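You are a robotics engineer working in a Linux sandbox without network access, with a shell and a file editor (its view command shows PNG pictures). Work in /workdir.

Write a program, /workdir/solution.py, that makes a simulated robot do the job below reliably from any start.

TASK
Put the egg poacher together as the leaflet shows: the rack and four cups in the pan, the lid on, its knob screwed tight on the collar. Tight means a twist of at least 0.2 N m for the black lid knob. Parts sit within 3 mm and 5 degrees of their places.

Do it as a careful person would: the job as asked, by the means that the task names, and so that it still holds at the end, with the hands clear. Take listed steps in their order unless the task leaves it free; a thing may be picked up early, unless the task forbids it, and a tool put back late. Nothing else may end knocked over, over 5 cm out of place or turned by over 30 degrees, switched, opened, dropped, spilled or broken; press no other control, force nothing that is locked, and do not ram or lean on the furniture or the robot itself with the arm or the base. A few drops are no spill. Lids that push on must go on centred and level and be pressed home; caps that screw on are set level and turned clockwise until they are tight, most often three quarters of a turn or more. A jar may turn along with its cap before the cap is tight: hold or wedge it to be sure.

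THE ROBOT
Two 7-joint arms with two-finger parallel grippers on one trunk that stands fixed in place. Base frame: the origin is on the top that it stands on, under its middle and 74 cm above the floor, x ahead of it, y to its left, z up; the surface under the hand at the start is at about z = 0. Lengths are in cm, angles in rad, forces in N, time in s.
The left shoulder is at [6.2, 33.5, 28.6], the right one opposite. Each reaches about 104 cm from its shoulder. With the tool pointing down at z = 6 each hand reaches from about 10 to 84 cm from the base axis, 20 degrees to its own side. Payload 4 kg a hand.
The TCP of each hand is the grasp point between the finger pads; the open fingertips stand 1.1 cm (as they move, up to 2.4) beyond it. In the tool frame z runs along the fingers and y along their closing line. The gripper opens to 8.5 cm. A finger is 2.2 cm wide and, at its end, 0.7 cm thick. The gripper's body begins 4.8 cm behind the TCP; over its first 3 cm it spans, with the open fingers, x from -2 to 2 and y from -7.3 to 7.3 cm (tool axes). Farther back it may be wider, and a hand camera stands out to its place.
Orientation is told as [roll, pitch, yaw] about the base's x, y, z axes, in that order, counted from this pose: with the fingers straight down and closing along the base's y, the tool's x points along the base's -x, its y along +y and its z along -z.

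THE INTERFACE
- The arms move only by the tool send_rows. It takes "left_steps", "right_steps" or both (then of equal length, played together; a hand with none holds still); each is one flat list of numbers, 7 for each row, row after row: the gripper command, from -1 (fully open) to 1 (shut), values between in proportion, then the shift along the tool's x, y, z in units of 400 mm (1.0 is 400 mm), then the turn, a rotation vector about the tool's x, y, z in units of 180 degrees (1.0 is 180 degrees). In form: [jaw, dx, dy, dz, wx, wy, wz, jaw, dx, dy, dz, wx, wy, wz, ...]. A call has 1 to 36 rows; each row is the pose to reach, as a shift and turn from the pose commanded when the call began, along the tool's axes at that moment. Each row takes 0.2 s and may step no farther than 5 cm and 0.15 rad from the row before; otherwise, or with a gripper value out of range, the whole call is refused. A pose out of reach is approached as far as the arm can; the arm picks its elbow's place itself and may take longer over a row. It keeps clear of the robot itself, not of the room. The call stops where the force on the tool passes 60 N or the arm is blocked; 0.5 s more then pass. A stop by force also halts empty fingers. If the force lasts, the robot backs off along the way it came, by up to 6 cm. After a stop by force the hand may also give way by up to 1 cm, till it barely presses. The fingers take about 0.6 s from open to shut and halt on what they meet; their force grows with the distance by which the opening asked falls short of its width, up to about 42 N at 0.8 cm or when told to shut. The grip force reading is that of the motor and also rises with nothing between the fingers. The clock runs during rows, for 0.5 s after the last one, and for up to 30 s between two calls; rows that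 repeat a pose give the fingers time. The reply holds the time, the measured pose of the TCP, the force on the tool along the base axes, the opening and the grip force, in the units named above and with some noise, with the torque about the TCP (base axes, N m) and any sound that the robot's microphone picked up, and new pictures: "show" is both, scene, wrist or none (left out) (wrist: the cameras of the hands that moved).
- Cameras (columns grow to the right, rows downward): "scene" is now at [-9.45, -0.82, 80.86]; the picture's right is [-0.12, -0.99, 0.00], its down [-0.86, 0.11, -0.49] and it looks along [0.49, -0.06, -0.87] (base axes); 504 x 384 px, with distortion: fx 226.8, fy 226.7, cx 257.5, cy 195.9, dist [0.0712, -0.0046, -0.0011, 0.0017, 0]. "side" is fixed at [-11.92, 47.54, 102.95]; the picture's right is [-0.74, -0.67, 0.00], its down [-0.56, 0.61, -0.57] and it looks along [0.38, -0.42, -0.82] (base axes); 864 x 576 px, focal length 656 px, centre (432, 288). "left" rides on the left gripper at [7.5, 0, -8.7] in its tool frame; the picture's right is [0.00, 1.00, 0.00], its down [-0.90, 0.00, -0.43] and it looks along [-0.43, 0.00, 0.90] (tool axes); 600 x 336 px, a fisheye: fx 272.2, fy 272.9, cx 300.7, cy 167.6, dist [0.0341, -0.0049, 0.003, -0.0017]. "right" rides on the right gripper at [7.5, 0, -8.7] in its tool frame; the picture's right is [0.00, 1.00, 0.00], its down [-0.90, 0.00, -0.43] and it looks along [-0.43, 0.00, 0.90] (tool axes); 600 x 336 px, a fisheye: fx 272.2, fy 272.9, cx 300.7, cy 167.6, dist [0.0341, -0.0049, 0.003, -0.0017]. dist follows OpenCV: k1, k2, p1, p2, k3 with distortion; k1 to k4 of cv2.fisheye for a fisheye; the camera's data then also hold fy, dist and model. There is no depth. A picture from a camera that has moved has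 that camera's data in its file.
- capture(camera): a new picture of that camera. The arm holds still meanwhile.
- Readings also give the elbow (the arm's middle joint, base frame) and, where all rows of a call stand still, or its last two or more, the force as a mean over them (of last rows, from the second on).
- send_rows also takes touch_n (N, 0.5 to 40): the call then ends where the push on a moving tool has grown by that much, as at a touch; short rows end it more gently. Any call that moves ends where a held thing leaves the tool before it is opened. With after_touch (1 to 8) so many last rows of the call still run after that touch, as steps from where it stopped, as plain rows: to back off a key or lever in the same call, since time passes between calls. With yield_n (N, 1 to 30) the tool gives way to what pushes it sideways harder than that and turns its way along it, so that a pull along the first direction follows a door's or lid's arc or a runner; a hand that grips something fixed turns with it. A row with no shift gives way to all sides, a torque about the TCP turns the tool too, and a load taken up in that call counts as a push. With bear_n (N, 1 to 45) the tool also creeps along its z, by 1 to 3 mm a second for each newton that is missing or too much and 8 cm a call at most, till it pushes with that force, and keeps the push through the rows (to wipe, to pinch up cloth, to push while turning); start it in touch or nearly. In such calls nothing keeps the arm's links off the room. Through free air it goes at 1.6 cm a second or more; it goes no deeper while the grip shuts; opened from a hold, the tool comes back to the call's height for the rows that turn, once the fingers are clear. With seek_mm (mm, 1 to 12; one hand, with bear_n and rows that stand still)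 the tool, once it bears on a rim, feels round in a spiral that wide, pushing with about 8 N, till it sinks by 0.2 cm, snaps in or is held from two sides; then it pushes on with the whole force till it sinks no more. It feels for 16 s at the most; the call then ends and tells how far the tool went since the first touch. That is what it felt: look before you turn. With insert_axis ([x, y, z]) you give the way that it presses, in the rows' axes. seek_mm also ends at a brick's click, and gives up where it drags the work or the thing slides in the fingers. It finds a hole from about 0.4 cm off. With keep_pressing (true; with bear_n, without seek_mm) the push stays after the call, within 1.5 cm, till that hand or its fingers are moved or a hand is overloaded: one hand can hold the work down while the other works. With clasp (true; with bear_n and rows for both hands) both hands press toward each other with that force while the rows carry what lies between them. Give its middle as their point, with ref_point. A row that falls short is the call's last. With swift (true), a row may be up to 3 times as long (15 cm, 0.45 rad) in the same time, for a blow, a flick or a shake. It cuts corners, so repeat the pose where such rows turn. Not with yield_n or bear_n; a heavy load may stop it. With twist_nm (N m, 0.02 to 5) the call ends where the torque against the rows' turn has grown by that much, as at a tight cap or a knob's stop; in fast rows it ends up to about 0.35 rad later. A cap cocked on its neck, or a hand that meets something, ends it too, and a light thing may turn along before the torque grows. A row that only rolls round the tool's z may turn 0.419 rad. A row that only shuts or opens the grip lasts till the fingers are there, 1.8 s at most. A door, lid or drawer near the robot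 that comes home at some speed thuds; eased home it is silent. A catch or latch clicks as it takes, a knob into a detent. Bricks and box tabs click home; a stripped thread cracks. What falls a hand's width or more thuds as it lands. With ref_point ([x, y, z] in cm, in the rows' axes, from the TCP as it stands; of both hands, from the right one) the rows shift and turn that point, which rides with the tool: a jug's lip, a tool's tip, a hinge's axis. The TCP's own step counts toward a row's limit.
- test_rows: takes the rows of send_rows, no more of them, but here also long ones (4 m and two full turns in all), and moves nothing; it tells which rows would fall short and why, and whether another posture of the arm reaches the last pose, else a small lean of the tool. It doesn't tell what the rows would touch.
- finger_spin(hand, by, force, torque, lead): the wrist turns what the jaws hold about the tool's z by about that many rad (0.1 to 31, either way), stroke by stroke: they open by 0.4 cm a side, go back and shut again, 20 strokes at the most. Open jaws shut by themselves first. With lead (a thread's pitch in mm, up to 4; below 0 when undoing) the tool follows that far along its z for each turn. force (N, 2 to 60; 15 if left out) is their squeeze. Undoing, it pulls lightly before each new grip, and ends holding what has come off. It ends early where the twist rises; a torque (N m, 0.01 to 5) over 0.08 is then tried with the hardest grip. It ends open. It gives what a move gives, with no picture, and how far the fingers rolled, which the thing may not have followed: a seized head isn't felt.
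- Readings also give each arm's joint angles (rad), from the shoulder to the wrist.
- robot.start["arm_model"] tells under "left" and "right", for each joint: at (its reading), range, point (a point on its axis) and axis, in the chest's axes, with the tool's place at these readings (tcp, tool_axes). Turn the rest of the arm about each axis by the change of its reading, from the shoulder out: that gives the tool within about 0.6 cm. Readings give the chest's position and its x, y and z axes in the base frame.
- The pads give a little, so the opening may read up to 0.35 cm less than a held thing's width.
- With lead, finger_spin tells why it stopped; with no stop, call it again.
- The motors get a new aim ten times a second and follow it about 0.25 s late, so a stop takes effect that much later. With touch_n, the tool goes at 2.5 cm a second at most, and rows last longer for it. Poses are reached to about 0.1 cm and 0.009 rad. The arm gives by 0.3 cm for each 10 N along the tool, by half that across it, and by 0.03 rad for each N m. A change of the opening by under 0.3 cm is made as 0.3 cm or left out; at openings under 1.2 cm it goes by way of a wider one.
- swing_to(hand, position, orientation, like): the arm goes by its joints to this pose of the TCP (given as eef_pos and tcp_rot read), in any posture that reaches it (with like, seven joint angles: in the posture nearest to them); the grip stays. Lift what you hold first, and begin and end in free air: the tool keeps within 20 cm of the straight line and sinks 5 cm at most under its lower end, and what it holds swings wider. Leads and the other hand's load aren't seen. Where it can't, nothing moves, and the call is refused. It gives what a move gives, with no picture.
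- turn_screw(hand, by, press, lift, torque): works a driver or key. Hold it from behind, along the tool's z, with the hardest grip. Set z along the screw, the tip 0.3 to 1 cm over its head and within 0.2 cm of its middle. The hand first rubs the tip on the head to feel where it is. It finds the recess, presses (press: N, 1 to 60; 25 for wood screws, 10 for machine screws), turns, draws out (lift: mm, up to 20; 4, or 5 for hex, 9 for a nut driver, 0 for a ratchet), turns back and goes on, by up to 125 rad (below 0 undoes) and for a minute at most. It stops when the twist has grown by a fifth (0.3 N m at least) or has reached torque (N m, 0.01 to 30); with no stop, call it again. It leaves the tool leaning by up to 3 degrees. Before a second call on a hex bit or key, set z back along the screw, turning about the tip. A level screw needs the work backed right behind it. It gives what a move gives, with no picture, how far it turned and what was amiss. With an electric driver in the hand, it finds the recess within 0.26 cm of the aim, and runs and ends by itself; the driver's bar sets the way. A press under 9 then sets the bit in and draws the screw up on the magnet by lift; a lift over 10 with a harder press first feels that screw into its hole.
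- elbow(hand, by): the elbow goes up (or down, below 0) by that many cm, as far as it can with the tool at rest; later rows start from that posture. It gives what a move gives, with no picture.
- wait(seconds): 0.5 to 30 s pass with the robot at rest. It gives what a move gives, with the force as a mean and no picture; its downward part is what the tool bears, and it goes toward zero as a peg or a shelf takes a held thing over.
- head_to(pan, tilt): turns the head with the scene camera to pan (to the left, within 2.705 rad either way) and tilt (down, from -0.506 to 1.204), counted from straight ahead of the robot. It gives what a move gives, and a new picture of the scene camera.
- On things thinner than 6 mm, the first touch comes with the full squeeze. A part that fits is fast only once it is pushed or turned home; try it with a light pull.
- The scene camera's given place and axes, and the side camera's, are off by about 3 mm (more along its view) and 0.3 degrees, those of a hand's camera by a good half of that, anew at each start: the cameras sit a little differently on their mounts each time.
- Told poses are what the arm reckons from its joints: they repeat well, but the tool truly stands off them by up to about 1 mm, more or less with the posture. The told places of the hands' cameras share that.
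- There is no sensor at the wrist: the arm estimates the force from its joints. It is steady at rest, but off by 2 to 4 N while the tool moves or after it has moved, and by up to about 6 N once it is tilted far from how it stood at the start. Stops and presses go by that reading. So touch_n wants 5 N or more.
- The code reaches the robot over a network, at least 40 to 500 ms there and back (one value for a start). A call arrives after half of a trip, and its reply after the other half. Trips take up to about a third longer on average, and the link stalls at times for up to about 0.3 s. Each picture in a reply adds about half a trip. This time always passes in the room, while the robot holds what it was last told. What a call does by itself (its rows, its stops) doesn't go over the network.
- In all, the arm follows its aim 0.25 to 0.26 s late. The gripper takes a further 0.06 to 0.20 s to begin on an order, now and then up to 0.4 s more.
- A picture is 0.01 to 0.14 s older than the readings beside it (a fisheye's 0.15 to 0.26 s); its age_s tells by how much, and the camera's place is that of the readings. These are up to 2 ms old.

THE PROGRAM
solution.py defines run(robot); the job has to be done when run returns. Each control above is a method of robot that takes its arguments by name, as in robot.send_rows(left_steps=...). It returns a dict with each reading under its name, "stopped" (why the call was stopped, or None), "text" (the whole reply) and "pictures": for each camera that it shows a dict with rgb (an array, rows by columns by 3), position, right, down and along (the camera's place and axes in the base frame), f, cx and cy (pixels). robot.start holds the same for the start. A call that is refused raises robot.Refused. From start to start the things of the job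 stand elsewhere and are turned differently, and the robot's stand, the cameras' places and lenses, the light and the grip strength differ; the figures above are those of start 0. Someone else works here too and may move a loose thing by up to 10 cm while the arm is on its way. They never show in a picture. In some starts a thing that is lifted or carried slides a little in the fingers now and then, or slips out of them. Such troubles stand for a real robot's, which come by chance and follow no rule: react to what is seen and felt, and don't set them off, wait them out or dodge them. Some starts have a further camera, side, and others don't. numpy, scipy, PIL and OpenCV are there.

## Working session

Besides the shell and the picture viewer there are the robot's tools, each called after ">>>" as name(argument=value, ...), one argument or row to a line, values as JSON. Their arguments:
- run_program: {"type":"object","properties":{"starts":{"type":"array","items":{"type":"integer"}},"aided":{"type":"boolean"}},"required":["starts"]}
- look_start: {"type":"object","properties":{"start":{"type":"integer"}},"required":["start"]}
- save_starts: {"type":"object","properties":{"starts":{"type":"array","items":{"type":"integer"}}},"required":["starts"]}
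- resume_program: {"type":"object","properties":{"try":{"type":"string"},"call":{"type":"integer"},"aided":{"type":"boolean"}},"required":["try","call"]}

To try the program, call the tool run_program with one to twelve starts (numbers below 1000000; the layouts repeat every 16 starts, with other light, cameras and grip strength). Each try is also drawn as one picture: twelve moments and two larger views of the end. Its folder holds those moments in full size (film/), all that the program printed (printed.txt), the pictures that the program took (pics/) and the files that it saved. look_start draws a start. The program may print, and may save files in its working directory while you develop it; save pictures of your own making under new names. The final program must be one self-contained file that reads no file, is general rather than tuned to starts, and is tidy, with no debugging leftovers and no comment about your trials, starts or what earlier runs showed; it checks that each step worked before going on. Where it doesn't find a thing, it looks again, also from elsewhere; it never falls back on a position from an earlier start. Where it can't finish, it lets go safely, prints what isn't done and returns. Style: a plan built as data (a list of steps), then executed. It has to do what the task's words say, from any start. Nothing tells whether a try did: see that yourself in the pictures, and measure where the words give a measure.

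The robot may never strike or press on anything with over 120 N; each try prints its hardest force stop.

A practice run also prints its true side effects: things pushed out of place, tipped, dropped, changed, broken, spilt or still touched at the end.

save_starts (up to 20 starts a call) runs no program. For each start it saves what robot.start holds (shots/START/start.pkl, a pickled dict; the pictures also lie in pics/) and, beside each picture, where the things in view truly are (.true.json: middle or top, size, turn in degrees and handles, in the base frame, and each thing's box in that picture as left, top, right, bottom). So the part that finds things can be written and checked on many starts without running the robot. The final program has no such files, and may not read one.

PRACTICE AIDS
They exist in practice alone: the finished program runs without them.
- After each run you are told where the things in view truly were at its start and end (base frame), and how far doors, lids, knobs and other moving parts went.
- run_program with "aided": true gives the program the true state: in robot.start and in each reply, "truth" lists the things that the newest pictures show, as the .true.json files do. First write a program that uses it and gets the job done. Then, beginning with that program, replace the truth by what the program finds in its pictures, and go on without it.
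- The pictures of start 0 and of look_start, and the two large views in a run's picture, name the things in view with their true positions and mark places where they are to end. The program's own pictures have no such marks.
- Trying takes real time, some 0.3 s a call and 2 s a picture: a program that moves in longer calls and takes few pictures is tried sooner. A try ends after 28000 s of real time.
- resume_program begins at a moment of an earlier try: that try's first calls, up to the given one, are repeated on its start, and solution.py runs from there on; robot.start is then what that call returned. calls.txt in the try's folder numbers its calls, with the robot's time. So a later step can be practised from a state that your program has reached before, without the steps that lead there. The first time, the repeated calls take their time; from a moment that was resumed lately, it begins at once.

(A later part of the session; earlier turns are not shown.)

```bash
cd /workdir && cat src/e_parts.py src/f_find.py
```

```text
# ---------------------------------------------------------------- the parts

@dataclass(frozen=True)
class Grip:
    """A way to pinch a part at `contact` above its foot, with the fingertips `depth` below that.

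    It goes across the part's middle, or with an `offset` round a wall that stands on these `sides` of it.
    """
    width: float
    opening: float
    release: float
    contact: float
    depth: float
    leans: tuple
    offset: float = 0.0
    sides: tuple = tuple(around(24)[:12])
    slant: float = 0.0
    squeeze: float = 0.0

    def frames(self):
        """The places of contact in the part's frame, each with its y axis along the closing line."""
        side, flip = np.array(list(product(self.sides, (np.pi / 2, -np.pi / 2)))).T
        axes = spin(side) @ turn([0.0, self.slant, 0.0]) @ spin(flip)
        return Pose(self.offset * heading(side) + self.contact * UP, axes)

    def tools(self, depth):
        """The tool's pose in such a frame for each lean, with the contact in the middle of the pads."""
        lean = np.array(self.leans)
        axes, slope = tool_axes(0 * lean, lean), np.maximum(np.abs(lean), 1e-3)
        side_edge = depth * np.tan(slope)
        end_edge = np.minimum(depth / np.tan(slope), 2 * PAD_HALF / np.cos(slope) - side_edge)
        way = np.where(lean < 0, 1.0, -1.0)[:, None]
        corner = -depth * UP - way * np.outer((end_edge - side_edge) / 2, [1, 0, 0])
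        return Pose(corner - way * PAD_HALF * axes[..., 0] - tip_reach(self.width) * axes[..., 2], axes)


@dataclass(frozen=True)
class Looks:
    """How a part shows in pictures, told in its own frame.

    `bands` are rings at `height`: (inner radius, outer radius, tone, how much of that tone they hold).
    `marks` are where the picture changes on the way round; they tell its yaw, which repeats every `period`.
    `screens` are the flat rings by which it hides other things: (height, inner radius, outer radius).
    """
    outline: tuple
    height: float
    bands: tuple
    screens: tuple = ()
    marks: tuple = ()
    period: float = 0.0

    @property
    def turns(self):
        """Whether the outline itself shows the yaw."""
        return 0 < self.period < 2 * np.pi


@dataclass(frozen=True)
class Kind:
    """A kind of part. Its bulk is told as upright cylinders: (x, top, radius), in its own frame.

    It is seated with `grip`. The `rough_grips` only serve to set it down where and how that grip can take it.
    """
    name: str
    count: int
    looks: Looks
    bulk: tuple
    grip: Grip = None
    rough_grips: tuple = ()
    onto: str = None
    seats: tuple = ()
    topples: bool = False

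    @property
    def radius(self):
        return self.bulk[0][2]

    @property
    def top(self):
        return max(top for _, top, _ in self.bulk)

    def balls(self):
        size = min(self.radius / 2, 1.4)
        ring = (self.radius - size + 0.2) * heading(around(int(2 + 2.2 * self.radius))) + size * UP
        return np.c_[ring, np.full(len(ring), size)]

    def dip(self, tilt):
        """How far it reaches below the middle of its foot when it is tilted so."""
        corners = (*self.looks.outline[0].corners, (0, 0))
        return np.max([radius * np.sin(tilt) - height * np.cos(tilt) for radius, height in corners], axis=0)


def turned_seats(height, count):
    return tuple(Pose(height * UP, spin(yaw)) for yaw in around(count))


SLIGHT = (0.0, -0.15, 0.15, -0.3, 0.3)
STEEP = (*SLIGHT, -0.45, 0.45, -0.6, 0.6, -0.75, 0.75, -0.87, 0.9, 1.02)
HOLES = np.pi / 4 + around(4)
HOLE_CIRCLE = 5.3
TAB_CIRCLE = 3.15

RACK_GRIP = Grip(width=1.6, opening=3.8, release=3.0, contact=2.0, depth=1.0, leans=SLIGHT)
LID_GRIP = Grip(width=0.55, opening=2.8, release=2.2, contact=5.6, depth=0.9, leans=SLIGHT)
COLLAR_GRIP = Grip(width=4.0, opening=5.6, release=5.2, contact=0.4, depth=0.32, leans=SLIGHT)
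KNOB_GRIP = Grip(width=3.55, opening=5.2, release=4.8, contact=2.05, depth=1.45, leans=SLIGHT)
TAB_GRIP = Grip(width=0.45, opening=2.2, release=1.3, contact=3.9, depth=0.75, leans=SLIGHT[:3],
                offset=TAB_CIRCLE, sides=(0.0,))
WALL_GRIP = Grip(width=0.75, opening=2.4, release=2.0, contact=2.75, depth=0.9, leans=SLIGHT,
                 offset=3.05, sides=tuple(around(8)[1:]), slant=0.26)
FLANGE_GRIP = Grip(width=6.65, opening=WIDEST, release=WIDEST, contact=2.75, depth=1.3, leans=STEEP, squeeze=6.0)
CUP_GRIPS = (FLANGE_GRIP, WALL_GRIP, replace(TAB_GRIP, contact=4.2, depth=0.5, leans=SLIGHT))

HANDLES = (*(Bar(DARK, ((end * 13.1, -1.5, 4.1), (end * 13.1, 1.5, 4.1)), (side, 0, 0), 0.43, 8)
             for end, side in product((-1, 1), repeat=2)),
           *(Bar(DARK, ((end * 11.2, leg * 2.78, 3.7), (end * 12.2, leg * 2.78, 3.7)), (0, side, 0), 0.43, 4)
             for end, leg, side in product((-1, 1), repeat=3)))
PAN = Looks((Rim(STEEL, ((10.26, 5.56),), 90), *HANDLES),
            5.5, ((0, 3.5, PALE, 1), (3.5, 7, PALE, 1), (8, 9.8, PALE, 1), (11, 12.5, PALE, 0.05)),
            marks=tuple(product((-12.4, -11.9, -11.4, 11.4, 11.9, 12.4), (-3.2, -2.35, 2.35, 3.2), (3.7,))), period=np.pi)
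RACK = Looks((Rim(STEEL, ((9.9, 0.2),), 90),
              *(Rim(EITHER, ((3.18, 0.2),), 24, HOLE_CIRCLE * heading(yaw)) for yaw in HOLES)),
             0.2, ((0, 2, PALE, 0.95), (3.5, 7, PALE, 0.3), (8.6, 9.6, PALE, 0.95), (10.5, 11.5, PALE, 0.05)),
             screens=((0.1, 0, 10.1),),
             marks=tuple(HOLE_CIRCLE * heading(yaw) + 3.18 * heading(yaw + side * angle) + 0.2 * UP
                         for yaw, side, angle in product(HOLES, (-1, 1), (1.2, 1.6, 2.0, 2.4))), period=np.pi / 2)
LID = Looks((Rim(STEEL, ((10.45, 0.78),), 120), Rim(STEEL, ((9.56, 0.93),), 30, way=-1)),
            0.9, ((3, 8.5, PALE, 0.2), (9.5, 10.4, PALE, 0.8), (11.2, 12.2, PALE, 0)),
            screens=((0.6, 9.0, 10.8),))
CUP = Looks((Rim(ORANGE, ((3.48, 2.88), (3.48, 2.68), (2.14, 0)), 60),),
            2.8, ((0, 2, WARM, 1), (2, 3.3, WARM, 1), (4.5, 5.5, WARM, 0.05)),
            screens=((2.8, 0, 3.7), (1.2, 0, 2.9), (0, 0, 2.4)),
            marks=tuple(product((2.95, 3.35), np.linspace(-0.95, 0.95, 5), np.linspace(2.88, 4.6, 4))), period=2 * np.pi)
COLLAR = Looks((Rim(EITHER, ((2.07, 0.58),), 48), Rim(DARK, ((0.29, 0.9),), 24)),
               0.6, ((0.5, 1.7, PALE, 0.95), (0.5, 1.7, BLACK, 0), (2.7, 3.7, PALE, 0.05)),
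               screens=((0.3, 0, 2.3),))
KNOB = Looks((Rim(DARK, ((1.68, 2.7), (1.7, 1.52), (1.12, 0)), 48),),
             2.3, ((0, 1.4, BLACK, 0.95), (2.8, 3.8, BLACK, 0.05), (2.8, 3.8, PALE, 0)),
             screens=((2.6, 0, 2.0), (1.3, 0, 2.0), (0, 0, 1.4)))

KINDS = {kind.name: kind for kind in (
    Kind("pan", 1, PAN, ((0, 5.6, 10.4), (-10.8, 5.4, 3.9), (10.8, 5.4, 3.9))),
    Kind("rack", 1, RACK, ((0, 0.2, 9.9), (0, 2.8, 0.8)), RACK_GRIP, (replace(RACK_GRIP, leans=STEEP[:9]),),
         "pan", turned_seats(4.4, 4)),
    Kind("lid", 1, LID, ((0, 3.0, 10.4), (0, 4.4, 8.0), (0, 6.5, 0.3)), LID_GRIP, (replace(LID_GRIP, leans=STEEP[:9]),),
         "pan", turned_seats(4.9, 24)),
    Kind("cup", 4, CUP, ((0, 2.9, 3.5), (TAB_CIRCLE, 4.6, 0.9)), TAB_GRIP, CUP_GRIPS,
         "rack", tuple(Pose(HOLE_CIRCLE * heading(yaw) - 2.3 * UP, spin(yaw)) for yaw in HOLES), topples=True),
    Kind("collar", 1, COLLAR, ((0, 0.9, 2.05),), COLLAR_GRIP, (replace(COLLAR_GRIP, leans=STEEP[:11]),),
         "lid", turned_seats(4.4, 24)),
    Kind("knob", 1, KNOB, ((0, 2.8, 1.75),), KNOB_GRIP, (replace(KNOB_GRIP, leans=STEEP),),
         "lid", turned_seats(5.7, 24), topples=True),
)}

# A loose part stands upright on the mat. Of a stray one it is only known where it was last.
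LOOSE, STRAY, HELD, PLACED = "loose", "stray", "held", "placed"


@dataclass(eq=False)
class Part:
    kind: Kind
    pose: Pose
    state: str = LOOSE

    @property
    def middle(self):
        return self.pose.place([self.kind.looks.height * UP])[0]

    def posts(self):
        tops = self.pose.place([[x, 0, top] for x, top, _ in self.kind.bulk])
        radii = np.array(self.kind.bulk)[:, 2]
        return np.c_[tops[:, :2], np.maximum(tops[:, 2], self.pose.at[2]) + radii * np.sin(self.pose.tilt), radii]

    def grasps(self, grip):
        """The tool's poses in the part's frame. Grips across it come from above, however it lies."""
        frames = grip.frames()
        if grip.offset:
            return Pose.stack([tool for frame in frames for tool in frame @ grip.tools(grip.depth)])
        upward, across = self.pose.axes[2], frames.axes[..., 1]
        ahead = unit(np.cross(across, upward))
        frames = Pose(frames.at, np.stack([ahead, across, np.cross(ahead, across)], -1))
        room = grip.contact * upward[2] + self.kind.dip(self.pose.tilt) - grip.width / 2 * np.abs(across @ upward)
        depths = np.minimum(room - 0.08, grip.depth)
        return Pose.stack([tool for frame, depth in zip(frames, depths) if depth > 0.7 * depths.max()
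                           for tool in frame @ grip.tools(depth)])


# ---------------------------------------------------------------- searching the mat

CELL = 0.5
HEADROOM = 4.0
LIKE = 0.3
HUNT = 10.0


def grid(low, high):
    x, y = np.meshgrid(np.arange(low[0], high[0], CELL), np.arange(low[1], high[1], CELL), indexing="ij")
    return np.dstack([x, y, 0 * x])


def best_stretch(merits, places):
    """The ends of the stretch over which the merits add up to the most."""
    total = np.cumsum(merits)
    end = (total - np.minimum.accumulate(total)).argmax()
    return places[total[:end + 1].argmin()], places[end]


def find_room(views):
    """Finds the edges of the blue mat, and the foot of the leaflet that hides its far middle."""
    cells = grid((-20, -100), (100, 100))
    charts = [view.chart(cells) for view in views]
    seen = np.any([seen for _, seen in charts], axis=0)
    blue = seen * (1 - 2 * np.min([np.where(seen, tones[PALE], 1) for tones, seen in charts], axis=0))
    right, left = best_stretch((blue + 0.4 * seen)[40:180].sum(0), cells[0, :, 1])
    inside = (cells[0, :, 1] > right) & (cells[0, :, 1] < left)
    near, far = best_stretch((blue + 0.6 * seen)[:, inside].sum(1), cells[:, 0, 0])
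    foot = np.zeros((12, int(LEAFLET_WIDTH / CELL) + 12))
    foot[:6, 6:-6], foot[6:, 6:-6], foot[6:, :6], foot[6:, -6:] = 1, -1, 1, 1
    room = Room(right, left, near, far, None)
    merit = cv2.filter2D(blue, -1, foot) * room.on_mat(cells, 12)
    room.leaflet = cells.reshape(-1, 3)[merit.argmax()]
    if min(left - right, far - near) < 60 or merit.max() < 0.25 * np.abs(foot).sum():
        raise Setback("the mat and its leaflet are not in sight")
    return room


def spot(views, kind, cells, room):
    """The places where the views look like such a part standing on these cells, the likest first."""
    looks = kind.looks
    points = cells + looks.height * UP
    tones, weight = 0, 0
    for view in views:
        chart, seen = view.chart(points)
        seen = seen & room.on_mat(cast(view.eye.at, points, 0.0), 1.0)
        tones, weight = tones + chart * seen, weight + 1.0 * seen
    misfit = 0
    for inner, outer, tone, share in looks.bands:
        span = np.arange(-round(outer / CELL), round(outer / CELL) + 1) * CELL
        radius = np.hypot(span[:, None], span)
        ring = 1.0 * ((radius >= inner) & (radius <= outer))
        held, total, shown = (cv2.filter2D(chart, -1, ring / ring.sum(), borderType=cv2.BORDER_CONSTANT)
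                              for chart in (tones[tone], weight, np.minimum(weight, 1)))
        misfit = misfit + (held / np.maximum(total, 1e-3) - share) ** 2 + 0.2 * (1 - shown) ** 2 + (shown < 0.2)
    misfit = np.sqrt(misfit / len(looks.bands))
    best = (misfit < LIKE) & (misfit == ndimage.minimum_filter(misfit, int(2 * kind.radius / CELL)))
    best &= room.on_mat(cells, kind.radius - 2) & (room.from_leaflet(cells) > kind.radius - 2)
    order = np.argsort(misfit[best])
    return cells[best][order], misfit[best][order]


def facing(views, looks, pose):
    """The pose, turned about its own axis so that the part's marks fall where the pictures show them."""
    if not looks.marks:
        return pose
    turns = spin(np.arange(-looks.period / 2, looks.period / 2, 0.04))
    marks, merit = np.array(looks.marks) @ turns.swapaxes(1, 2), 0
    for view in views:
        flat = cast(pose.own(view.eye.at), marks, marks[..., 2].min())
        before, after = (pose.place(flat + way * unit(np.cross(UP, flat))) for way in (-0.14, 0.14))
        seen = view.shows(before) & view.shows(after)
        change = np.minimum(np.linalg.norm(view.colours(after) - view.colours(before), axis=-1), 0.3) * seen
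        merit = merit + change.sum(1) / (seen.sum(1) + 0.3 * seen.shape[1])
    return Pose(pose.at, pose.axes @ turns[merit.argmax()])


def fit_standing(view, looks, guess):
    """Fits a part that can only have slid and turned on what it stands on."""
    reach = np.clip(0.6 * view.camera["f"] / np.linalg.norm(guess.at - view.eye.at), 4, 10)
    return fit(view, looks.outline, guess, [0.4, 0.4, 0, 0, 0, 0.04 * looks.turns], reaches=(round(reach), 4, 3, 2, 2))


def fit_free(view, looks, guess, axes=np.eye(3), through_load=False):
    """Fits a part that may also have sunk or tilted, and believes that only where the picture clearly shows it."""
    yaw = 0.04 * looks.turns
    level, free = (fit(view, looks.outline, guess, leeway, axes, (14, 8, 4, 2, 2), through_load)
                   for leeway in ([0.3, 0.3, 0, 0, 0, yaw], [0.3, 0.3, 0.5, 0.03, 0.1, yaw]))
    return free if free.support > max(level.support + 0.1, 0.68) else level


def contrast(views, looks, poses, blur):
    """For each of many poses, how much of the outline has an edge of the right kind no farther off than `blur`."""
    total = 0
    for view in views:
        hits, count = 0, 0
        for rim in looks.outline:
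            points, _, out, outmost = replace(rim, count=rim.count // 3).edge(poses.own(view.eye.at))
            inside, outside = (view.colours(poses.place(points + way * blur * out)) for way in (-1, 1))
            fall = with_either(inside - outside)[..., rim.channel]
            hits, count = hits + (outmost * fall / (np.abs(fall) + 0.4)).sum(1), count + outmost.sum(1)
        total = total + hits / count
    return total / len(views)


class Layout:
    """What is known of the room and of the parts in it."""

    def __init__(self, room):
        self.room = room
        self.parts = []

    def known(self, kind, *states):
        return [part for part in self.parts if part.kind is kind and (part.state in states or not states)]

    def lacking(self):
        return [kind for kind in KINDS.values() if len(self.known(kind)) < kind.count]

    def assembled(self):
        return [part for part in self.parts if part.state == PLACED]

    def base_for(self, kind):
        return self.known(KINDS[kind.onto], PLACED)[0]

    def landmark(self):
        """The part whose outline tells where the poacher stands."""
        return (self.known(KINDS["lid"], PLACED) or self.known(KINDS["pan"]))[0]

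    def free_seats(self, kind):
        base, taken = self.base_for(kind), self.known(kind, PLACED)
        return Pose.stack([seat for seat in kind.seats
                           if all(apart((base.pose @ seat).at, part.pose.at) > 2 for part in taken)])

    def posts(self, without=()):
        return np.vstack([NOTHING, *(part.posts() for part in self.parts if part.state != HELD and part not in without)])

    def gap(self, places, without=()):
        """How far these places are from the nearest part."""
        posts = self.posts(without)
        return (apart(places[..., None, :], posts) - posts[:, 3]).min(-1, initial=np.inf)

    def clear_height(self, at):
        """The height at which a hand and its load may pass over this place."""
        posts = self.posts()
        return max([KINDS["lid"].top, *posts[apart(posts, at) < 20, 2]]) + HEADROOM

    def free_spots(self, part, shoulders):
        """Bare places on the mat where a part can be set down, those handy for both arms first."""
        spots = np.array([[x, y, 0.0] for x in range(18, 52, 3) for y in range(-60, 61, 3)])
        gap = np.minimum(self.gap(spots, [part]), self.room.from_furniture(spots) - 6)
        reach = np.array([apart(spots, shoulder) for shoulder in shoulders])
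        cost = 0.1 * np.maximum(reach.max(0) - 58, 0) + 0.4 * np.maximum(33 - reach.min(0), 0)
        cost += 0.5 * np.maximum(part.kind.radius + 8 - gap, 0) + 0.3 * np.maximum(24 - apart(spots, [0, 0]), 0)
        good = (gap > part.kind.radius + 3) & self.room.on_mat(spots, part.kind.radius + 4)
        return spots[good][np.argsort(cost[good])]

    def cells(self):
        return grid((self.room.near, self.room.right), (self.room.far, self.room.left))

    def discover(self, views):
        """Adds the parts that are lacking, as far as the views show them on the mat."""
        for kind in self.lacking():
            for at, misfit in zip(*spot(views, kind, self.cells(), self.room)):
                if kind in self.lacking() and self.gap(at) > kind.radius - 2:
                    best = max((fit_standing(view, kind.looks, facing([view], kind.looks, Pose(at))) for view in views),
                               key=lambda found: found.shown * found.support)
                    if best.shown * best.support > 0.25 + 2 * misfit:
                        self.parts.append(Part(kind, best.pose, LOOSE if kind.onto else PLACED))

    def blind_spot(self, views, robot, tried):
        """The middle of the largest patch of the mat that none of the views shows well, or None."""
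        cells = self.cells()
        seen = np.any([ndimage.minimum_filter(view.shows(cells + UP), 13) for view in views], axis=0)
        taken = np.vstack([robot[robot[:, 2] < 3], *([*at, 5.0] for at in tried)])
        hidden = ~seen & (self.gap(cells) > 2) & (apart(cells[..., None, :], taken) > taken[:, 3] + 1.5).all(-1)
        hidden &= (self.room.from_furniture(cells) > 4) & (cells[..., 0] > 0)
        area = ndimage.gaussian_filter(1.0 * hidden, 8) * hidden
        return cells.reshape(-1, 3)[area.argmax()] if hidden.any() else None

    def moving_with(self, part):
        return self.assembled() if part.state == PLACED else [part]

    def guesses(self, part, view, afresh):
        if not afresh:
            yield part.pose
        root = self.moving_with(part)[0]
        places = spot([view], root.kind, grid(root.pose.at - 26, root.pose.at + 26), self.room)[0]
        places = places[(apart(places, root.pose.at) < 14) & (self.gap(places, self.moving_with(part)) > 0)]
        for at in [*sorted(places[:4], key=lambda at: apart(at, root.pose.at)), *[root.pose.at] * afresh]:
            yield facing([view], root.kind.looks, Pose(at, root.pose.axes)) @ root.pose.inverse() @ part.pose

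    def track(self, part, view, afresh=False):
        """Finds a part again in a close view and tells how far it lay from where it was thought to be."""
        for guess in self.guesses(part, view, afresh):
            found = fit_standing(view, part.kind.looks, guess)
            if found.support > 0.52 and found.doubt < 0.1:
                shift, change = apart(found.pose.at, part.pose.at), found.pose @ part.pose.inverse()
                for member in self.moving_with(part):
                    member.pose = change @ member.pose
                return shift
        if part.state == LOOSE:
            part.state = STRAY
        raise Setback(f"the {part.kind.name} is not where it was")

    def confirm(self, part, target, view):
        """Counts a part as placed if the picture shows it on its seat, else as stray."""
        found = fit_free(view, part.kind.looks, target)
        part.pose, part.state = target, STRAY
        if found.support < 0.5:
            raise Setback(f"the {part.kind.name} is not to be seen on its seat")
        if np.linalg.norm(found.pose.at - target.at) > 0.45 or np.linalg.norm(target.turn_to(found.pose)) > 0.07:
            raise Setback(f"the {part.kind.name} sits askew")
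        part.state = PLACED

    def resting(self, part, middles, axes):
        """Poses about these middles, raised out of the mat or let down onto what could hold them up."""
        kind, posts = part.kind, self.posts([part])
        poses = Pose(middles - kind.looks.height * axes[..., 2], axes)
        under = apart(middles[:, None], posts) < posts[:, 3] + kind.radius
        low = poses.at[:, 2] - kind.dip(poses.tilt)
        return poses.shifted(np.outer(np.clip(low, 0, (under * posts[:, 2]).max(1)) - low, UP))

    def locate(self, part, place, views):
        """Finds how a stray part lies near a place: tries poses at random, and jostles the best ones ever less."""
        kind, random, count = part.kind, np.random.default_rng(0), 4000
        steepest = np.pi if kind.topples else 0.7

        def rated(middles, axes, blur):
            poses = self.resting(part, middles, axes)
            middles = poses.at + kind.looks.height * axes[..., 2]
            possible = poses.tilt <= steepest
            for twin in self.known(kind, LOOSE, PLACED):
                possible &= np.linalg.norm(middles - twin.middle, axis=1) > 0.9
            return middles, axes, possible * (contrast(views, kind.looks, poses, blur) - 0.01 * poses.tilt)

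        def scattered():
            tilt = np.arccos(random.uniform(np.cos(steepest), 1, count)) * (random.random(count) > 0.25)
            axes = turn(tilt[:, None] * heading(random.uniform(0, 7, count))) @ spin(random.uniform(0, 7, count))
            return place * [1, 1, 0] + random.uniform([-HUNT, -HUNT, 0], [HUNT, HUNT, 11], (count, 3)), axes

        middles, axes, merit = map(np.concatenate, zip(*(rated(*scattered(), 0.7) for _ in range(16))))
        for blur in np.geomspace(0.7, 0.07, 18):
            keep = np.argsort(-merit)[:round(600 * blur ** 1.5)]
            size = np.tile([0, 0.25, 0.5, 0.5, 1, 1, 1, 1.5, 2, 3], len(keep))[:, None] * blur / 2
            shift, twist = random.normal(0, size, (2, len(size), 3))
            middles, axes, merit = rated(np.repeat(middles[keep], 10, 0) + shift,
                                         turn(twist / kind.radius) @ np.repeat(axes[keep], 10, 0), blur)
            best = 10 * np.arange(len(keep)) + merit.reshape(-1, 10).argmax(1)
            middles, axes, merit = middles[best], axes[best], merit[best]
        pose = facing(views, kind.looks, self.resting(part, middles, axes)[merit.argmax()])
        return Fit(pose, support=np.mean([fit(view, kind.looks.outline, pose, [0.02] * 3 + [0] * 3, reaches=(2,)).support
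                                          for view in views]))
```

```bash
cd /workdir && cat src/g_hand.py src/h_crew.py
```

```text
# ---------------------------------------------------------------- driving the hands

class Rig:
    """The robot's controls and its newest readings."""

    def __init__(self, robot):
        self.robot = robot
        self.state = dict(robot.start)
        self.cameras = list(robot.start["pictures"])

    def call(self, control, **arguments):
        try:
            reply = getattr(self.robot, control)(**arguments)
        except self.robot.Refused as refusal:
            raise Setback(f"{control} was refused: {refusal}") from refusal
        self.state.update(reply)
        return reply

    def rest(self):
        self.call("wait", seconds=0.5)

    def picture(self, camera):
        return self.call("capture", camera=camera)["pictures"][camera]


@dataclass
class Load:
    """A held part, and the tool's pose in that part's frame."""
    part: Part
    grip: Grip
    grasp: Pose

    def balls(self):
        return np.vstack([hand_balls(self.grip.release), moved(self.part.kind.balls(), self.grasp.inverse())])


class Hand:
    def __init__(self, rig, side):
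        self.rig, self.side = rig, side
        chest = Pose(np.array(rig.state["chest position"]), np.array(rig.state["chest axes"]).T)
        self.arm = Arm(rig.state["arm_model"][side], chest)
        self.asked = self.width
        self.mount = Fit(Pose(np.zeros(3)), support=0.65)
        self.load = None

    def reading(self, name):
        return np.array(self.rig.state[f"{self.side}_{name}"], float)

    @property
    def pose(self):
        return Pose(self.reading("eef_pos"), Rotation.from_euler("xyz", self.reading("tcp_rot")).as_matrix() @ TOOL_DOWN)

    @property
    def posture(self):
        return self.reading("joint angles")

    @property
    def width(self):
        return float(self.reading("gripper_width"))

    def balls(self):
        return self.load.balls() if self.load else hand_balls(self.width)

    def bulk(self, postures=None):
        """The balls of the whole arm, as it stands or in all of these postures."""
        postures = self.posture[None] if postures is None else postures
        limbs = self.arm.balls(postures, hand_balls(self.width))
        return np.vstack([self.arm.base, *(limb.reshape(-1, 4) for limb in limbs)])

    def holds(self, grip):
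        return -0.25 < self.width - grip.width < 0.4

    def move(self, control, **arguments):
        """Makes a move, keeps track of the load and tells why the move was stopped, if it met something."""
        stopped = self.rig.call(control, **arguments)["stopped"] or ""
        if self.load:
            part = self.load.part
            part.pose = self.pose @ self.load.grasp.inverse()
            if not self.holds(self.load.grip):
                self.load, part.pose, part.state = None, part.pose.level(0.0), STRAY
                raise Setback(f"the {part.kind.name} slipped out of the fingers")
        return "" if "left the tool" in stopped else stopped

    def rows(self, count, shift=np.zeros(3), twist=np.zeros(3), **guards):
        """Even rows to a shift and a turn in the tool's own axes."""
        jaw = np.clip(1 - 2 * self.asked / WIDEST, -1, 1)
        steps = [float(value) for k in range(1, count + 1)
                 for value in (jaw, *(shift * k / count / 40), *(twist * k / count / np.pi))]
        return self.move("send_rows", **{f"{self.side}_steps": steps}, **guards)

    def jaws(self, opening):
        self.asked = opening
        self.rows(1)

    def line(self, goal, stride=3.0, **guards):
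        """Goes straight to the goal. With a guard it tells whether something stopped it."""
        for _ in range(3):
            start = self.pose
            shift, twist = start.axes.T @ (goal.at - start.at), start.axes.T @ start.turn_to(goal)
            count = min(int(max(np.linalg.norm(shift) / stride, np.linalg.norm(twist) / 0.1)) + 1, 36)
            stopped = self.rows(count, shift, twist, **guards)
            if stopped and guards:
                return True
            if np.linalg.norm(self.pose.at - goal.at) < 0.6 and np.linalg.norm(self.pose.turn_to(goal)) < 0.05:
                return False
            if stopped:
                break
        raise Setback(f"the {self.side} hand fell short ({stopped or 'out of reach'})")

    def roll(self, angle, stride, **guards):
        """Turns clockwise about the tool's own axis, and tells whether something stopped it."""
        return bool(self.rows(int(abs(angle) / stride) + 1, twist=angle * UP, **guards))

    def swing(self, posture):
        tool = self.arm.forward(posture[None])[0][0]
        angles = Rotation.from_matrix(tool.axes @ TOOL_DOWN).as_euler("xyz")
        for _ in range(2):
            stopped = self.move("swing_to", hand=self.side, position=tool.at.tolist(), orientation=angles.tolist(),
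                                like=posture.tolist())
            if np.linalg.norm(self.pose.at - tool.at) < 1.5 and np.linalg.norm(self.pose.turn_to(tool)) < 0.1:
                return
            if stopped:
                break
        raise Setback(f"the {self.side} arm did not arrive ({stopped or 'out of reach'})")


# ---------------------------------------------------------------- getting about and looking

@dataclass
class Way:
    """A posture of one arm, straight above the tool's goal of that index."""
    cost: float
    hand: Hand
    index: int
    posture: np.ndarray
    load: Load = None


class Crew:
    """The two arms and their cameras."""

    def __init__(self, robot):
        self.rig = Rig(robot)
        self.hands = [Hand(self.rig, side) for side in SIDES]
        self.layout = None

    def other(self, hand):
        return self.hands[hand is self.hands[0]]

    def space(self, hand, carried, without=(), partner=None):
        """The room for one arm, with the other arm in the postures given, else parked."""
        robot = self.other(hand).bulk(PARKED[None] if partner is None else partner)
        return Space(hand.arm, carried, self.layout.room, np.vstack([MAST, robot]), self.layout.posts(without))

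    def ways(self, hand, space, goals, rise, costs):
        index, postures, cost = space.postures(goals, rise)
        cost += costs[index] + 0.35 * np.abs(postures - hand.posture).max(1)
        return [Way(c, hand, i, q) for c, i, q in sorted(zip(cost, index, postures), key=lambda way: way[0])]

    def switch_cost(self, hand):
        return 0.3 * np.abs(self.other(hand).posture - PARKED).max()

    def reach(self, hand, posture):
        """Swings an arm to a posture round whatever is in the way; False if no route is found."""
        space = self.space(hand, hand.balls(), partner=self.other(hand).posture[None])
        space.floor, space.posts = KINDS["lid"].top + 1.5, space.posts + [0, 0, 1.2, 0.5]
        upward = hand.arm.forward(np.array([hand.posture, posture]))[0].axes[:, 2]
        sway = 0.3 + 2 * np.arccos(min(dot(*upward), 1.0)) if hand.load else np.pi
        route = space.route(hand.posture, posture, sway)
        for stop in route or ():
            if np.abs(stop - hand.posture).max() > 0.06:
                hand.swing(stop)
        return route is not None

    def rise(self, hand):
        """Lifts a hand straight up till it and its load are above everything on the mat."""
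        short = self.layout.clear_height(hand.pose.at) - bottom(moved(hand.balls(), hand.pose))
        if short > 0.5:
            hand.line(hand.pose.shifted(short * UP))

    def park(self, hand):
        self.rise(hand)
        if not self.reach(hand, PARKED):
            raise Setback(f"the {hand.side} arm has no way to its rest")

    def park_both(self):
        for hand in sorted(self.hands, key=lambda hand: -abs(hand.pose.at[1])):
            self.park(hand)

    def go(self, ways, alone=True):
        """Takes the cheapest of these ways that an arm can get to."""
        for way in sorted(ways, key=lambda way: way.cost)[:8]:
            if alone:
                self.park(self.other(way.hand))
            self.rise(way.hand)
            if self.reach(way.hand, way.posture):
                return way
        raise Setback("no arm can get there")

    def robot_balls(self):
        return np.vstack([MAST, *(hand.bulk() for hand in self.hands)])

    def view(self, camera):
        """A picture taken at rest."""
        self.rig.rest()
        picture, hand = self.rig.picture(camera), dict(zip(SIDES, self.hands)).get(camera)
        if hand and hand.mount.support < 0.97 and hand.width > WIDEST - 0.2:
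            hand.mount = best_of([hand.mount, camera_mount(View(picture, NOTHING), hand.width)])
        leaflet = self.layout.room.leaflet_balls() if self.layout else NOTHING
        view = View(picture, np.vstack([self.robot_balls(), leaflet]), hand and hand.mount.pose)
        view.held = hand and hand.load and hand.load.part
        return view

    def look_at(self, middle, radius, side=None):
        """Brings a hand's camera near a place: steeply above it, or slanting from the side given."""
        yaw, lean = np.array(list(product(around(12), (0.0, -0.3, -0.6, 0.3)))).T
        axes = tool_axes(yaw, lean)
        eyes = middle - (19 + 1.3 * radius) * axes @ CAMERA.axes @ unit(np.array([0.0, -0.12, 1.0]))
        goals = Pose(eyes - axes @ CAMERA.at, axes)
        costs = 1.5 * np.abs(lean) if side is None else 2.5 * np.abs(lean + 0.3) + 2.5 * np.abs(wrap(yaw - side))
        rim, ways = middle + min(radius, 4) * heading(around(8)), []
        for hand in self.hands:
            space = self.space(hand, hand_balls(WIDEST))
            space.floor = KINDS["lid"].top + 2.5
            hidden = [blocked(eye, rim, np.vstack([space.robot, hand.arm.base])).mean() for eye in eyes]
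            ways += self.ways(hand, space, goals, 0.0, costs + 8 * np.array(hidden) + self.switch_cost(hand))
        return self.view(self.go(ways).hand.side)

    def inspect(self, part, attempt):
        """Takes a close look at a part to learn just where it lies; each attempt looks from another side."""
        view = self.look_at(part.middle, part.kind.radius, 2.4 * attempt if attempt else None)
        self.layout.track(part, view, afresh=True)
        return view

    def overviews(self):
        """Views of the whole mat, and then ever more of them: one for each place that was hidden."""
        self.park_both()
        views, tried = [self.view(camera) for camera in self.rig.cameras], []
        while len(tried) < 7:
            yield views
            tried.append(self.layout.blind_spot(views, self.robot_balls(), tried))
            if tried[-1] is None:
                return
            with suppress(Setback):
                views.append(self.look_at(tried[-1], 7.0))

    def search(self):
        """Looks for the parts that are lacking."""
        for views in self.overviews():
            self.layout.discover(views)
            if not self.layout.lacking():
                return

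    def haunts(self, part):
        """Where a stray part may lie: where it was last, wherever the mat looks like it, and on the poacher."""
        yield part.pose.at
        for views in self.overviews():
            places = spot(views, part.kind, self.layout.cells(), self.layout.room)[0]
            yield from places[self.layout.gap(places, [part]) > -1][:2]
            yield self.layout.landmark().pose.at

    def hunt(self, part, attempt):
        """Finds a stray part, however it lies, by looking at one likely place after another from three sides."""
        best, tried, landmark = Fit(part.pose), [], self.layout.landmark()
        for count, place in enumerate(self.haunts(part)):
            if all(apart(place, other) > HUNT / 2 for other in tried):
                tried.append(place)
                views = [self.look_at(place * [1, 1, 0] + 4 * UP, 7.0, side) for side in around(3) + attempt]
                if apart(place, landmark.pose.at) < 2 * HUNT:
                    with suppress(Setback):
                        self.layout.track(landmark, views[0])
                best = best_of([best, self.layout.locate(part, place, views)])
            if best.support > max(0.85 - 0.15 * count, 0.45):
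                part.pose = best.pose
                if part.pose.tilt < 0.1 and part.pose.at[2] < 0.4:
                    part.pose, part.state = part.pose.level(0.0), LOOSE
                return
        raise Setback(f"the {part.kind.name} is nowhere to be seen")
```

```bash
cd /workdir && cat src/i_job.py src/z_plan.py
```

```text
# ---------------------------------------------------------------- the job

TOUCH = 6.0
SEATED = 0.48
STROKE = 3.4
STOP_TWIST = 0.45
TIGHT = 0.2
HOLD_DOWN = 15.0


class Job(Crew):
    """The handling of the parts. Its steps are survey, add, check, tighten and withdraw."""

    # ------------------------------------------------------------ taking and setting down

    def onto_seats(self, load):
        """The free seats for a load and their costs. Those that only one arm reaches are filled first."""
        kind, base = load.part.kind, self.layout.base_for(load.part.kind)
        targets = base.pose @ self.layout.free_seats(kind)
        costs = -0.08 * np.max([apart(targets.at, hand.arm.shoulder) for hand in self.hands], axis=0)
        if base.kind.name == "pan":
            costs += 5 * dot((targets @ load.grasp).axes[..., 0], heading(base.pose.yaw)) ** 2
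        return targets, costs

    def onto_mat(self, load):
        """Poses on bare places of the mat and their costs. A toppled part is turned as far upright as may be."""
        part, axes = load.part, spin(around(12))
        spots = self.layout.free_spots(part, [hand.arm.shoulder for hand in self.hands])
        if not len(spots):
            raise Setback(f"there is no room to set the {part.kind.name} down")
        spots = spots[[0, *np.flatnonzero(apart(spots, spots[0]) > 12)[:1]]]
        if part.pose.tilt > 0.7:
            yaw, lean = np.array(list(product(around(12), (-1.0, -0.87, -0.7, -0.4, 0.4, 0.7, 0.9, 1.02, 1.13)))).T
            axes = np.vstack([axes, tool_axes(yaw, lean) @ load.grasp.axes.T])
        place, way = np.indices((len(spots), len(axes))).reshape(2, -1)
        targets = self.layout.resting(part, spots[place], axes[way])
        return targets, 2 * place + 8 * targets.tilt

    def set_down_ways(self, hand, load, targets, costs):
        """Ways to bring a load to one of these poses."""
        seated = [load.part, *(self.layout.assembled() if targets.at[0, 2] > 1 else ())]
        rise = self.layout.clear_height(targets.at[0]) - targets.at[0, 2]
        return self.ways(hand, self.space(hand, load.balls(), seated), targets @ load.grasp, rise, costs)

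    def pick_ways(self, hand, part, grip, attempt):
        """Ways to take a part with this grip. A stray part is taken where the fingers have the most room."""
        grasps = part.grasps(grip)
        goals, balls = part.pose @ grasps, hand_balls(grip.opening)
        crowding = np.maximum(PART_GAP - clearance(moved(balls, goals), self.layout.posts([part])), 0)
        costs = 3.5 * np.hypot(np.pi - goals.tilt, np.pi - grasps.tilt) + 6 * crowding + self.switch_cost(hand)
        costs += np.random.default_rng(attempt).uniform(0, min(attempt / 2, 2), len(costs))
        space = self.space(hand, balls, self.layout.parts if part.state == STRAY else [part])
        ways = self.ways(hand, space, goals, self.layout.clear_height(part.pose.at) - part.pose.at[2], costs)
        return [replace(way, load=Load(part, grip, grasps[way.index])) for way in ways]

    def choose(self, part, grips, attempt, onto):
        """Ways to take a part so that it can then be brought to one of the targets that `onto` gives."""
        for hand, grip in product(self.hands, grips):
            onward = {}
            for way in self.pick_ways(hand, part, grip, attempt):
                if way.index not in onward:
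                    if sum(map(bool, onward.values())) >= 8 or len(onward) >= 30:
                        break
                    onward[way.index] = self.set_down_ways(hand, way.load, *onto(way.load))
                if onward[way.index]:
                    way.cost += min(last.cost + 0.35 * (np.abs(last.posture - way.posture).max()
                                                        - np.abs(last.posture - hand.posture).max())
                                    for last in onward[way.index])
                    yield way

    def take(self, ways):
        """Picks a part up, with a last look from just above it."""
        way = self.go(ways)
        hand, part, grip, goal = way.hand, way.load.part, way.load.grip, way.load.part.pose @ way.load.grasp
        hand.jaws(grip.opening)
        along_pads = unit(UP - goal.axes[2, 1] * goal.axes[:, 1])
        above = part.posts()[:, 2].max() - bottom(moved(hand.balls(), goal)) + 2.5
        hand.line(goal.shifted(above * along_pads))
        if part.state == LOOSE and self.layout.track(part, self.view(hand.side)) > 1.2:
            raise Setback(f"the {part.kind.name} has been moved")
        goal, part.state = part.pose @ way.load.grasp, STRAY
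        hand.line(goal.shifted((above - 1) * along_pads))
        if hand.line(goal, stride=0.5, touch_n=TOUCH + 2) and hand.pose.at[2] > goal.at[2] + 0.3:
            raise Setback(f"the fingers met something above the {part.kind.name}")
        hand.jaws(grip.squeeze)
        if not hand.holds(grip):
            raise Setback(f"the fingers did not close on the {part.kind.name}")
        hand.load, part.state = Load(part, grip, part.pose.inverse() @ hand.pose), HELD
        hand.line(hand.pose.shifted(2 * UP), stride=0.7)
        return hand

    def gauge(self, hand):
        """Measures how the load sits in the fingers, and gives the view that this was read from."""
        view, part = self.view(hand.side), hand.load.part
        found = fit_free(view, part.kind.looks, part.pose, hand.pose.axes, through_load=True)
        if found.support > 0.5:
            part.pose, hand.load.grasp = found.pose, found.pose.inverse() @ hand.pose
        return view

    def lower(self, hand, target):
        """Lowers the load onto its target till it touches, and tells how far above the target it rests."""
        goal = target @ hand.load.grasp
        hand.line(Pose(np.array([*goal.at[:2], hand.pose.at[2]]), goal.axes))
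        self.rig.rest()
        hand.line(goal.shifted(-0.7 * UP), stride=0.25, touch_n=TOUCH)
        return hand.pose.at[2] - goal.at[2]

    def let_go(self, hand):
        load, hand.load = hand.load, None
        load.part.state = STRAY
        hand.jaws(load.grip.release)
        hand.line(hand.pose.shifted(2.5 * UP), stride=0.8)
        self.rise(hand)

    def set_aside(self, hand):
        """Sets the load down on a bare place of the mat."""
        part = hand.load.part
        targets, costs = self.onto_mat(hand.load)
        target = targets[self.go(self.set_down_ways(hand, hand.load, targets, costs)).index]
        hand.line((target @ hand.load.grasp).shifted(2.5 * UP), stride=0.5, touch_n=TOUCH + 4)
        short = self.lower(hand, target)
        self.let_go(hand)
        if target.tilt < 0.1 and abs(short) < SEATED:
            part.pose, part.state = part.pose.level(0.0), LOOSE

    def find(self, kind, attempt):
        """A part of this kind, freshly seen. Stray ones come first, then those that lie in the open."""
        if kind in self.layout.lacking():
            self.search()
        for part in self.layout.known(kind, STRAY):
            self.hunt(part, attempt)
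            return part
        feet = self.robot_balls()[self.robot_balls()[:, 2] < 3]
        loose = sorted(self.layout.known(kind, LOOSE), key=lambda part: -apart(feet, part.pose.at).min())
        if not loose:
            raise Setback(f"no {kind.name} is in sight")
        part = loose[attempt // 3 % len(loose)]
        self.inspect(part, attempt)
        return part

    def fetch(self, kind, attempt):
        """Takes a part of this kind, first standing it in the open if no hand can take it as its seat needs."""
        for again in range(4):
            part = self.find(kind, attempt + again)
            ways = list(self.choose(part, [kind.grip], attempt, self.onto_seats)) if part.state == LOOSE else []
            if ways:
                hand = self.take(ways)
                self.gauge(hand)
                return hand
            on_poacher = apart(part.pose.at, self.layout.landmark().pose.at) < KINDS["pan"].radius + kind.radius + 1
            self.set_aside(self.take(self.choose(part, kind.rough_grips, attempt, self.onto_mat)))
            if on_poacher:
                self.inspect(self.layout.landmark(), attempt)
        raise Setback(f"no hand can bring the {kind.name} to its seat")

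    def seat(self, hand):
        """Sets the load into its place, after a look at it and at what it goes onto."""
        part = hand.load.part
        base, seats = self.layout.base_for(part.kind), self.layout.free_seats(part.kind)
        seat = seats[self.go(self.set_down_ways(hand, hand.load, *self.onto_seats(hand.load))).index]
        above = max(member.posts()[:, 2].max() for member in self.layout.assembled()) + 0.9
        hand.line((base.pose @ seat).level(above) @ hand.load.grasp)
        if self.layout.track(self.layout.landmark(), self.gauge(hand)) > 1.5:
            raise Setback("the pan has been moved")
        short = self.lower(hand, base.pose @ seat)
        if short > SEATED and part.kind.onto == "lid":
            hand.rows(2, bear_n=8, seek_mm=4, insert_axis=(hand.pose.axes.T @ -UP).tolist())
            short = self.lower(hand, part.pose.level((base.pose @ seat).at[2]))
        if abs(short) > SEATED:
            raise Setback(f"the {part.kind.name} came to rest {short:+.1f} cm off its seat's height")
        self.let_go(hand)
        self.layout.confirm(part, base.pose @ seat, self.view(hand.side))

    # ------------------------------------------------------------ screwing

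    def sweep(self, hand, posture):
        """The postures that a stroke about this one goes through."""
        q, tool, postures = np.array([posture, posture]), hand.arm.forward(posture[None])[0][0], [posture]
        for angle in np.linspace(0, STROKE / 2, 5)[1:]:
            q = hand.arm.follow(q, Pose(tool.at, spin(np.array([angle, -angle])) @ tool.axes))[0]
            postures += list(q)
        return np.array(postures)

    def steadying_poses(self):
        """Poses in which slanting fingers rest on the glass near the lid's rim, and the cost of each."""
        side, slant = np.array(list(product(around(24), (0.0, -0.4, 0.4, -0.8, 0.8)))).T
        axes = tool_axes(side + slant + np.pi, np.full(len(side), -np.pi / 4))
        corner = self.layout.landmark().pose.at + 8.5 * heading(side) + 3.5 * UP
        return Pose(corner - PAD_HALF * axes[..., 0] - tip_reach(1.5) * axes[..., 2], axes), 1.5 * np.abs(slant)

    def share_out(self, at):
        """Chooses how one hand turns the knob from this place, and the ways for the other to steady the lid."""
        options, rise = [], HEADROOM + 2
        rests, costs = self.steadying_poses()
        goals = Pose(np.tile(at, (24, 1)), tool_axes(around(24)))
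        for hand in self.hands:
            space = self.space(hand, hand_balls(KNOB_GRIP.opening), self.layout.assembled())
            ways = [way for way in self.ways(hand, space, goals, rise, np.zeros(24)) if abs(way.posture[6]) < 0.6]
            for way in ways[:6]:
                swept = self.sweep(hand, hand.arm.follow(way.posture[None], goals[way.index])[0][0])
                if hand.arm.within(swept).all() and space.slack(swept).min() > 0:
                    helper = self.other(hand)
                    beside = self.space(helper, hand_balls(1.5), self.layout.assembled(), np.vstack([swept, way.posture]))
                    helps = self.ways(helper, beside, rests, rise, costs)
                    if helps:
                        options.append((way.cost + helps[0].cost, way, helps))
        if not options:
            raise Setback("the arms cannot turn the knob and hold the lid")
        return min(options, key=lambda option: option[0])[1:]

    def steady(self, helps):
        """Rests one hand on the lid; gives that hand and its upward force reading in free air."""
        way = self.go(helps)
        hand, rest = way.hand, self.steadying_poses()[0][way.index]
        hand.jaws(1.5)
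        hand.line(rest.shifted(1.5 * UP))
        self.rig.rest()
        free = hand.reading("wrist_force")[2]
        if not hand.line(rest.shifted(-UP), stride=0.25, touch_n=TOUCH) or abs(hand.pose.at[2] - rest.at[2]) > 0.8:
            raise Setback("the helping hand did not come to rest on the lid")
        return hand, free

    def press(self, hand, free):
        """Holds lid and pan down. Any stop of a move takes this push away, so it is renewed as needed."""
        for _ in range(5):
            short = HOLD_DOWN - (hand.reading("wrist_force")[2] - free)
            if short < 3:
                return
            hand.rows(3, hand.pose.axes.T @ (-min(short / 18, 0.6) * UP))
        raise Setback("the helping hand gets no hold on the lid")

    def twist(self, hand):
        self.rig.rest()
        return hand.reading("moment")[2]

    def turn_knob(self, hand, helper, free):
        """Turns stroke by stroke. The knob is tight when it stops a second stroke too and bears a firm twist."""
        middle, idle, stops = hand.pose, [], 0
        for _ in range(14):
            self.press(helper, free)
            hand.roll(-STROKE / 2 - middle.turn_to(hand.pose) @ middle.axes[:, 2], 0.4)
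            hand.jaws(0.0)
            if not hand.holds(KNOB_GRIP):
                raise Setback("the fingers did not close on the knob")
            idle.append(self.twist(hand))
            stops = stops + 1 if hand.roll(STROKE, 0.15, twist_nm=STOP_TWIST) else 0
            borne = []
            if stops > 1:
                self.press(helper, free)
                for _ in range(4):
                    hand.roll(0.04, 0.03)
                    borne.append(self.twist(hand))
            hand.jaws(KNOB_GRIP.release)
            idle.append(self.twist(hand))
            if borne and np.mean(borne[1:]) - np.mean(idle) > TIGHT:
                return
            if stops > 4:
                break
        raise Setback("the knob did not get tight")

    # ------------------------------------------------------------ the steps

    def survey(self, attempt):
        """Makes out the room, the pan and the parts."""
        if attempt:
            self.rig.call("head_to", pan=0.3 * np.sin(2.4 * attempt), tilt=1.0)
        self.layout = Layout(find_room([self.view(camera) for camera in self.rig.cameras]))
        self.search()
        if KINDS["pan"] in self.layout.lacking():
            raise Setback("the pan is not in sight")
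        self.inspect(self.layout.landmark(), attempt)

    def add(self, attempt, name, count=1):
        """Brings parts of this kind into their places till so many sit there."""
        kind = KINDS[name]
        for hand in self.hands:
            if hand.load and (hand.load.grip is not kind.grip or attempt % 3 == 0):
                self.set_aside(hand)
                self.inspect(self.layout.landmark(), attempt)
        while len(self.layout.known(kind, PLACED)) < count:
            self.seat(next((hand for hand in self.hands if hand.load), None) or self.fetch(kind, attempt))

    def check(self, attempt, name):
        """Sees to it that the parts of this kind all still sit in their places."""
        kind = KINDS[name]
        self.add(attempt, name, kind.count)
        view = self.inspect(self.layout.landmark(), attempt)
        for part in self.layout.known(kind):
            self.layout.confirm(part, part.pose, view)

    def tighten(self, attempt):
        lid = self.layout.landmark()
        if attempt:
            self.inspect(lid, attempt)
        hold = (KINDS["knob"].seats[0].at[2] + 0.3 + tip_reach(KNOB_GRIP.width)) * UP
        way, helps = self.share_out(lid.pose.at + hold)
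        helper, free = self.steady(helps)
        self.press(helper, free)
        hand = self.go([way], alone=False).hand
        hand.jaws(KNOB_GRIP.opening)
        if self.layout.track(lid, self.view(hand.side)) > 1.5:
            raise Setback("the pan has been moved")
        goal = Pose(lid.pose.at + hold, tool_axes(around(24)[way.index]))
        hand.line(goal.shifted(2.5 * UP))
        if hand.line(goal, stride=0.5, touch_n=TOUCH + 2) and hand.pose.at[2] > goal.at[2] + 0.3:
            raise Setback("the fingers met something above the knob")
        self.turn_knob(hand, helper, free)
        self.rise(hand)
        self.rise(helper)

    def withdraw(self, attempt):
        """Sets down whatever is still held and parks the arms."""
        for hand in self.hands:
            if hand.load:
                self.set_aside(hand)
        if self.layout:
            self.park_both()

    def recover(self):
        """Frees the hands from whatever they touch, keeping hold of a load."""
        for hand in self.hands:
            if not hand.load and hand.reading("grasp_force") > 3:
                hand.jaws(hand.width + 1.2)
            if self.layout:
                self.rise(hand)

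# ---------------------------------------------------------------- the plan

@dataclass(frozen=True)
class Step:
    what: str
    action: object
    arguments: tuple = ()
    attempts: int = 12


PLAN = [
    Step("find the pan and the parts", Job.survey),
    Step("set the rack into the pan", Job.add, ("rack",)),
    *(Step(f"set cup {number} into the rack", Job.add, ("cup", number)) for number in (1, 2, 3, 4)),
    Step("see that all four cups sit in the rack", Job.check, ("cup",)),
    Step("put the lid on", Job.add, ("lid",)),
    Step("put the collar on the lid's stud", Job.add, ("collar",)),
    Step("put the knob on the stud", Job.add, ("knob",)),
    Step("screw the knob tight", Job.tighten, attempts=3),
]
FINISH = Step("let go and take the hands away", Job.withdraw, attempts=3)


def carry_out(job, step):
    for attempt in range(step.attempts):
        try:
            if attempt:
                job.recover()
            step.action(job, attempt, *step.arguments)
            return True
        except Setback as setback:
            print(f"{step.what}: {setback}")
    return False


def run(robot):
    job, to_do = Job(robot), list(PLAN)
    while to_do and carry_out(job, to_do[0]):
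        to_do.pop(0)
    if not carry_out(job, FINISH):
        to_do.append(FINISH)
    print("Not done: " + "; ".join(step.what for step in to_do) if to_do else "The egg poacher is put together.")
```

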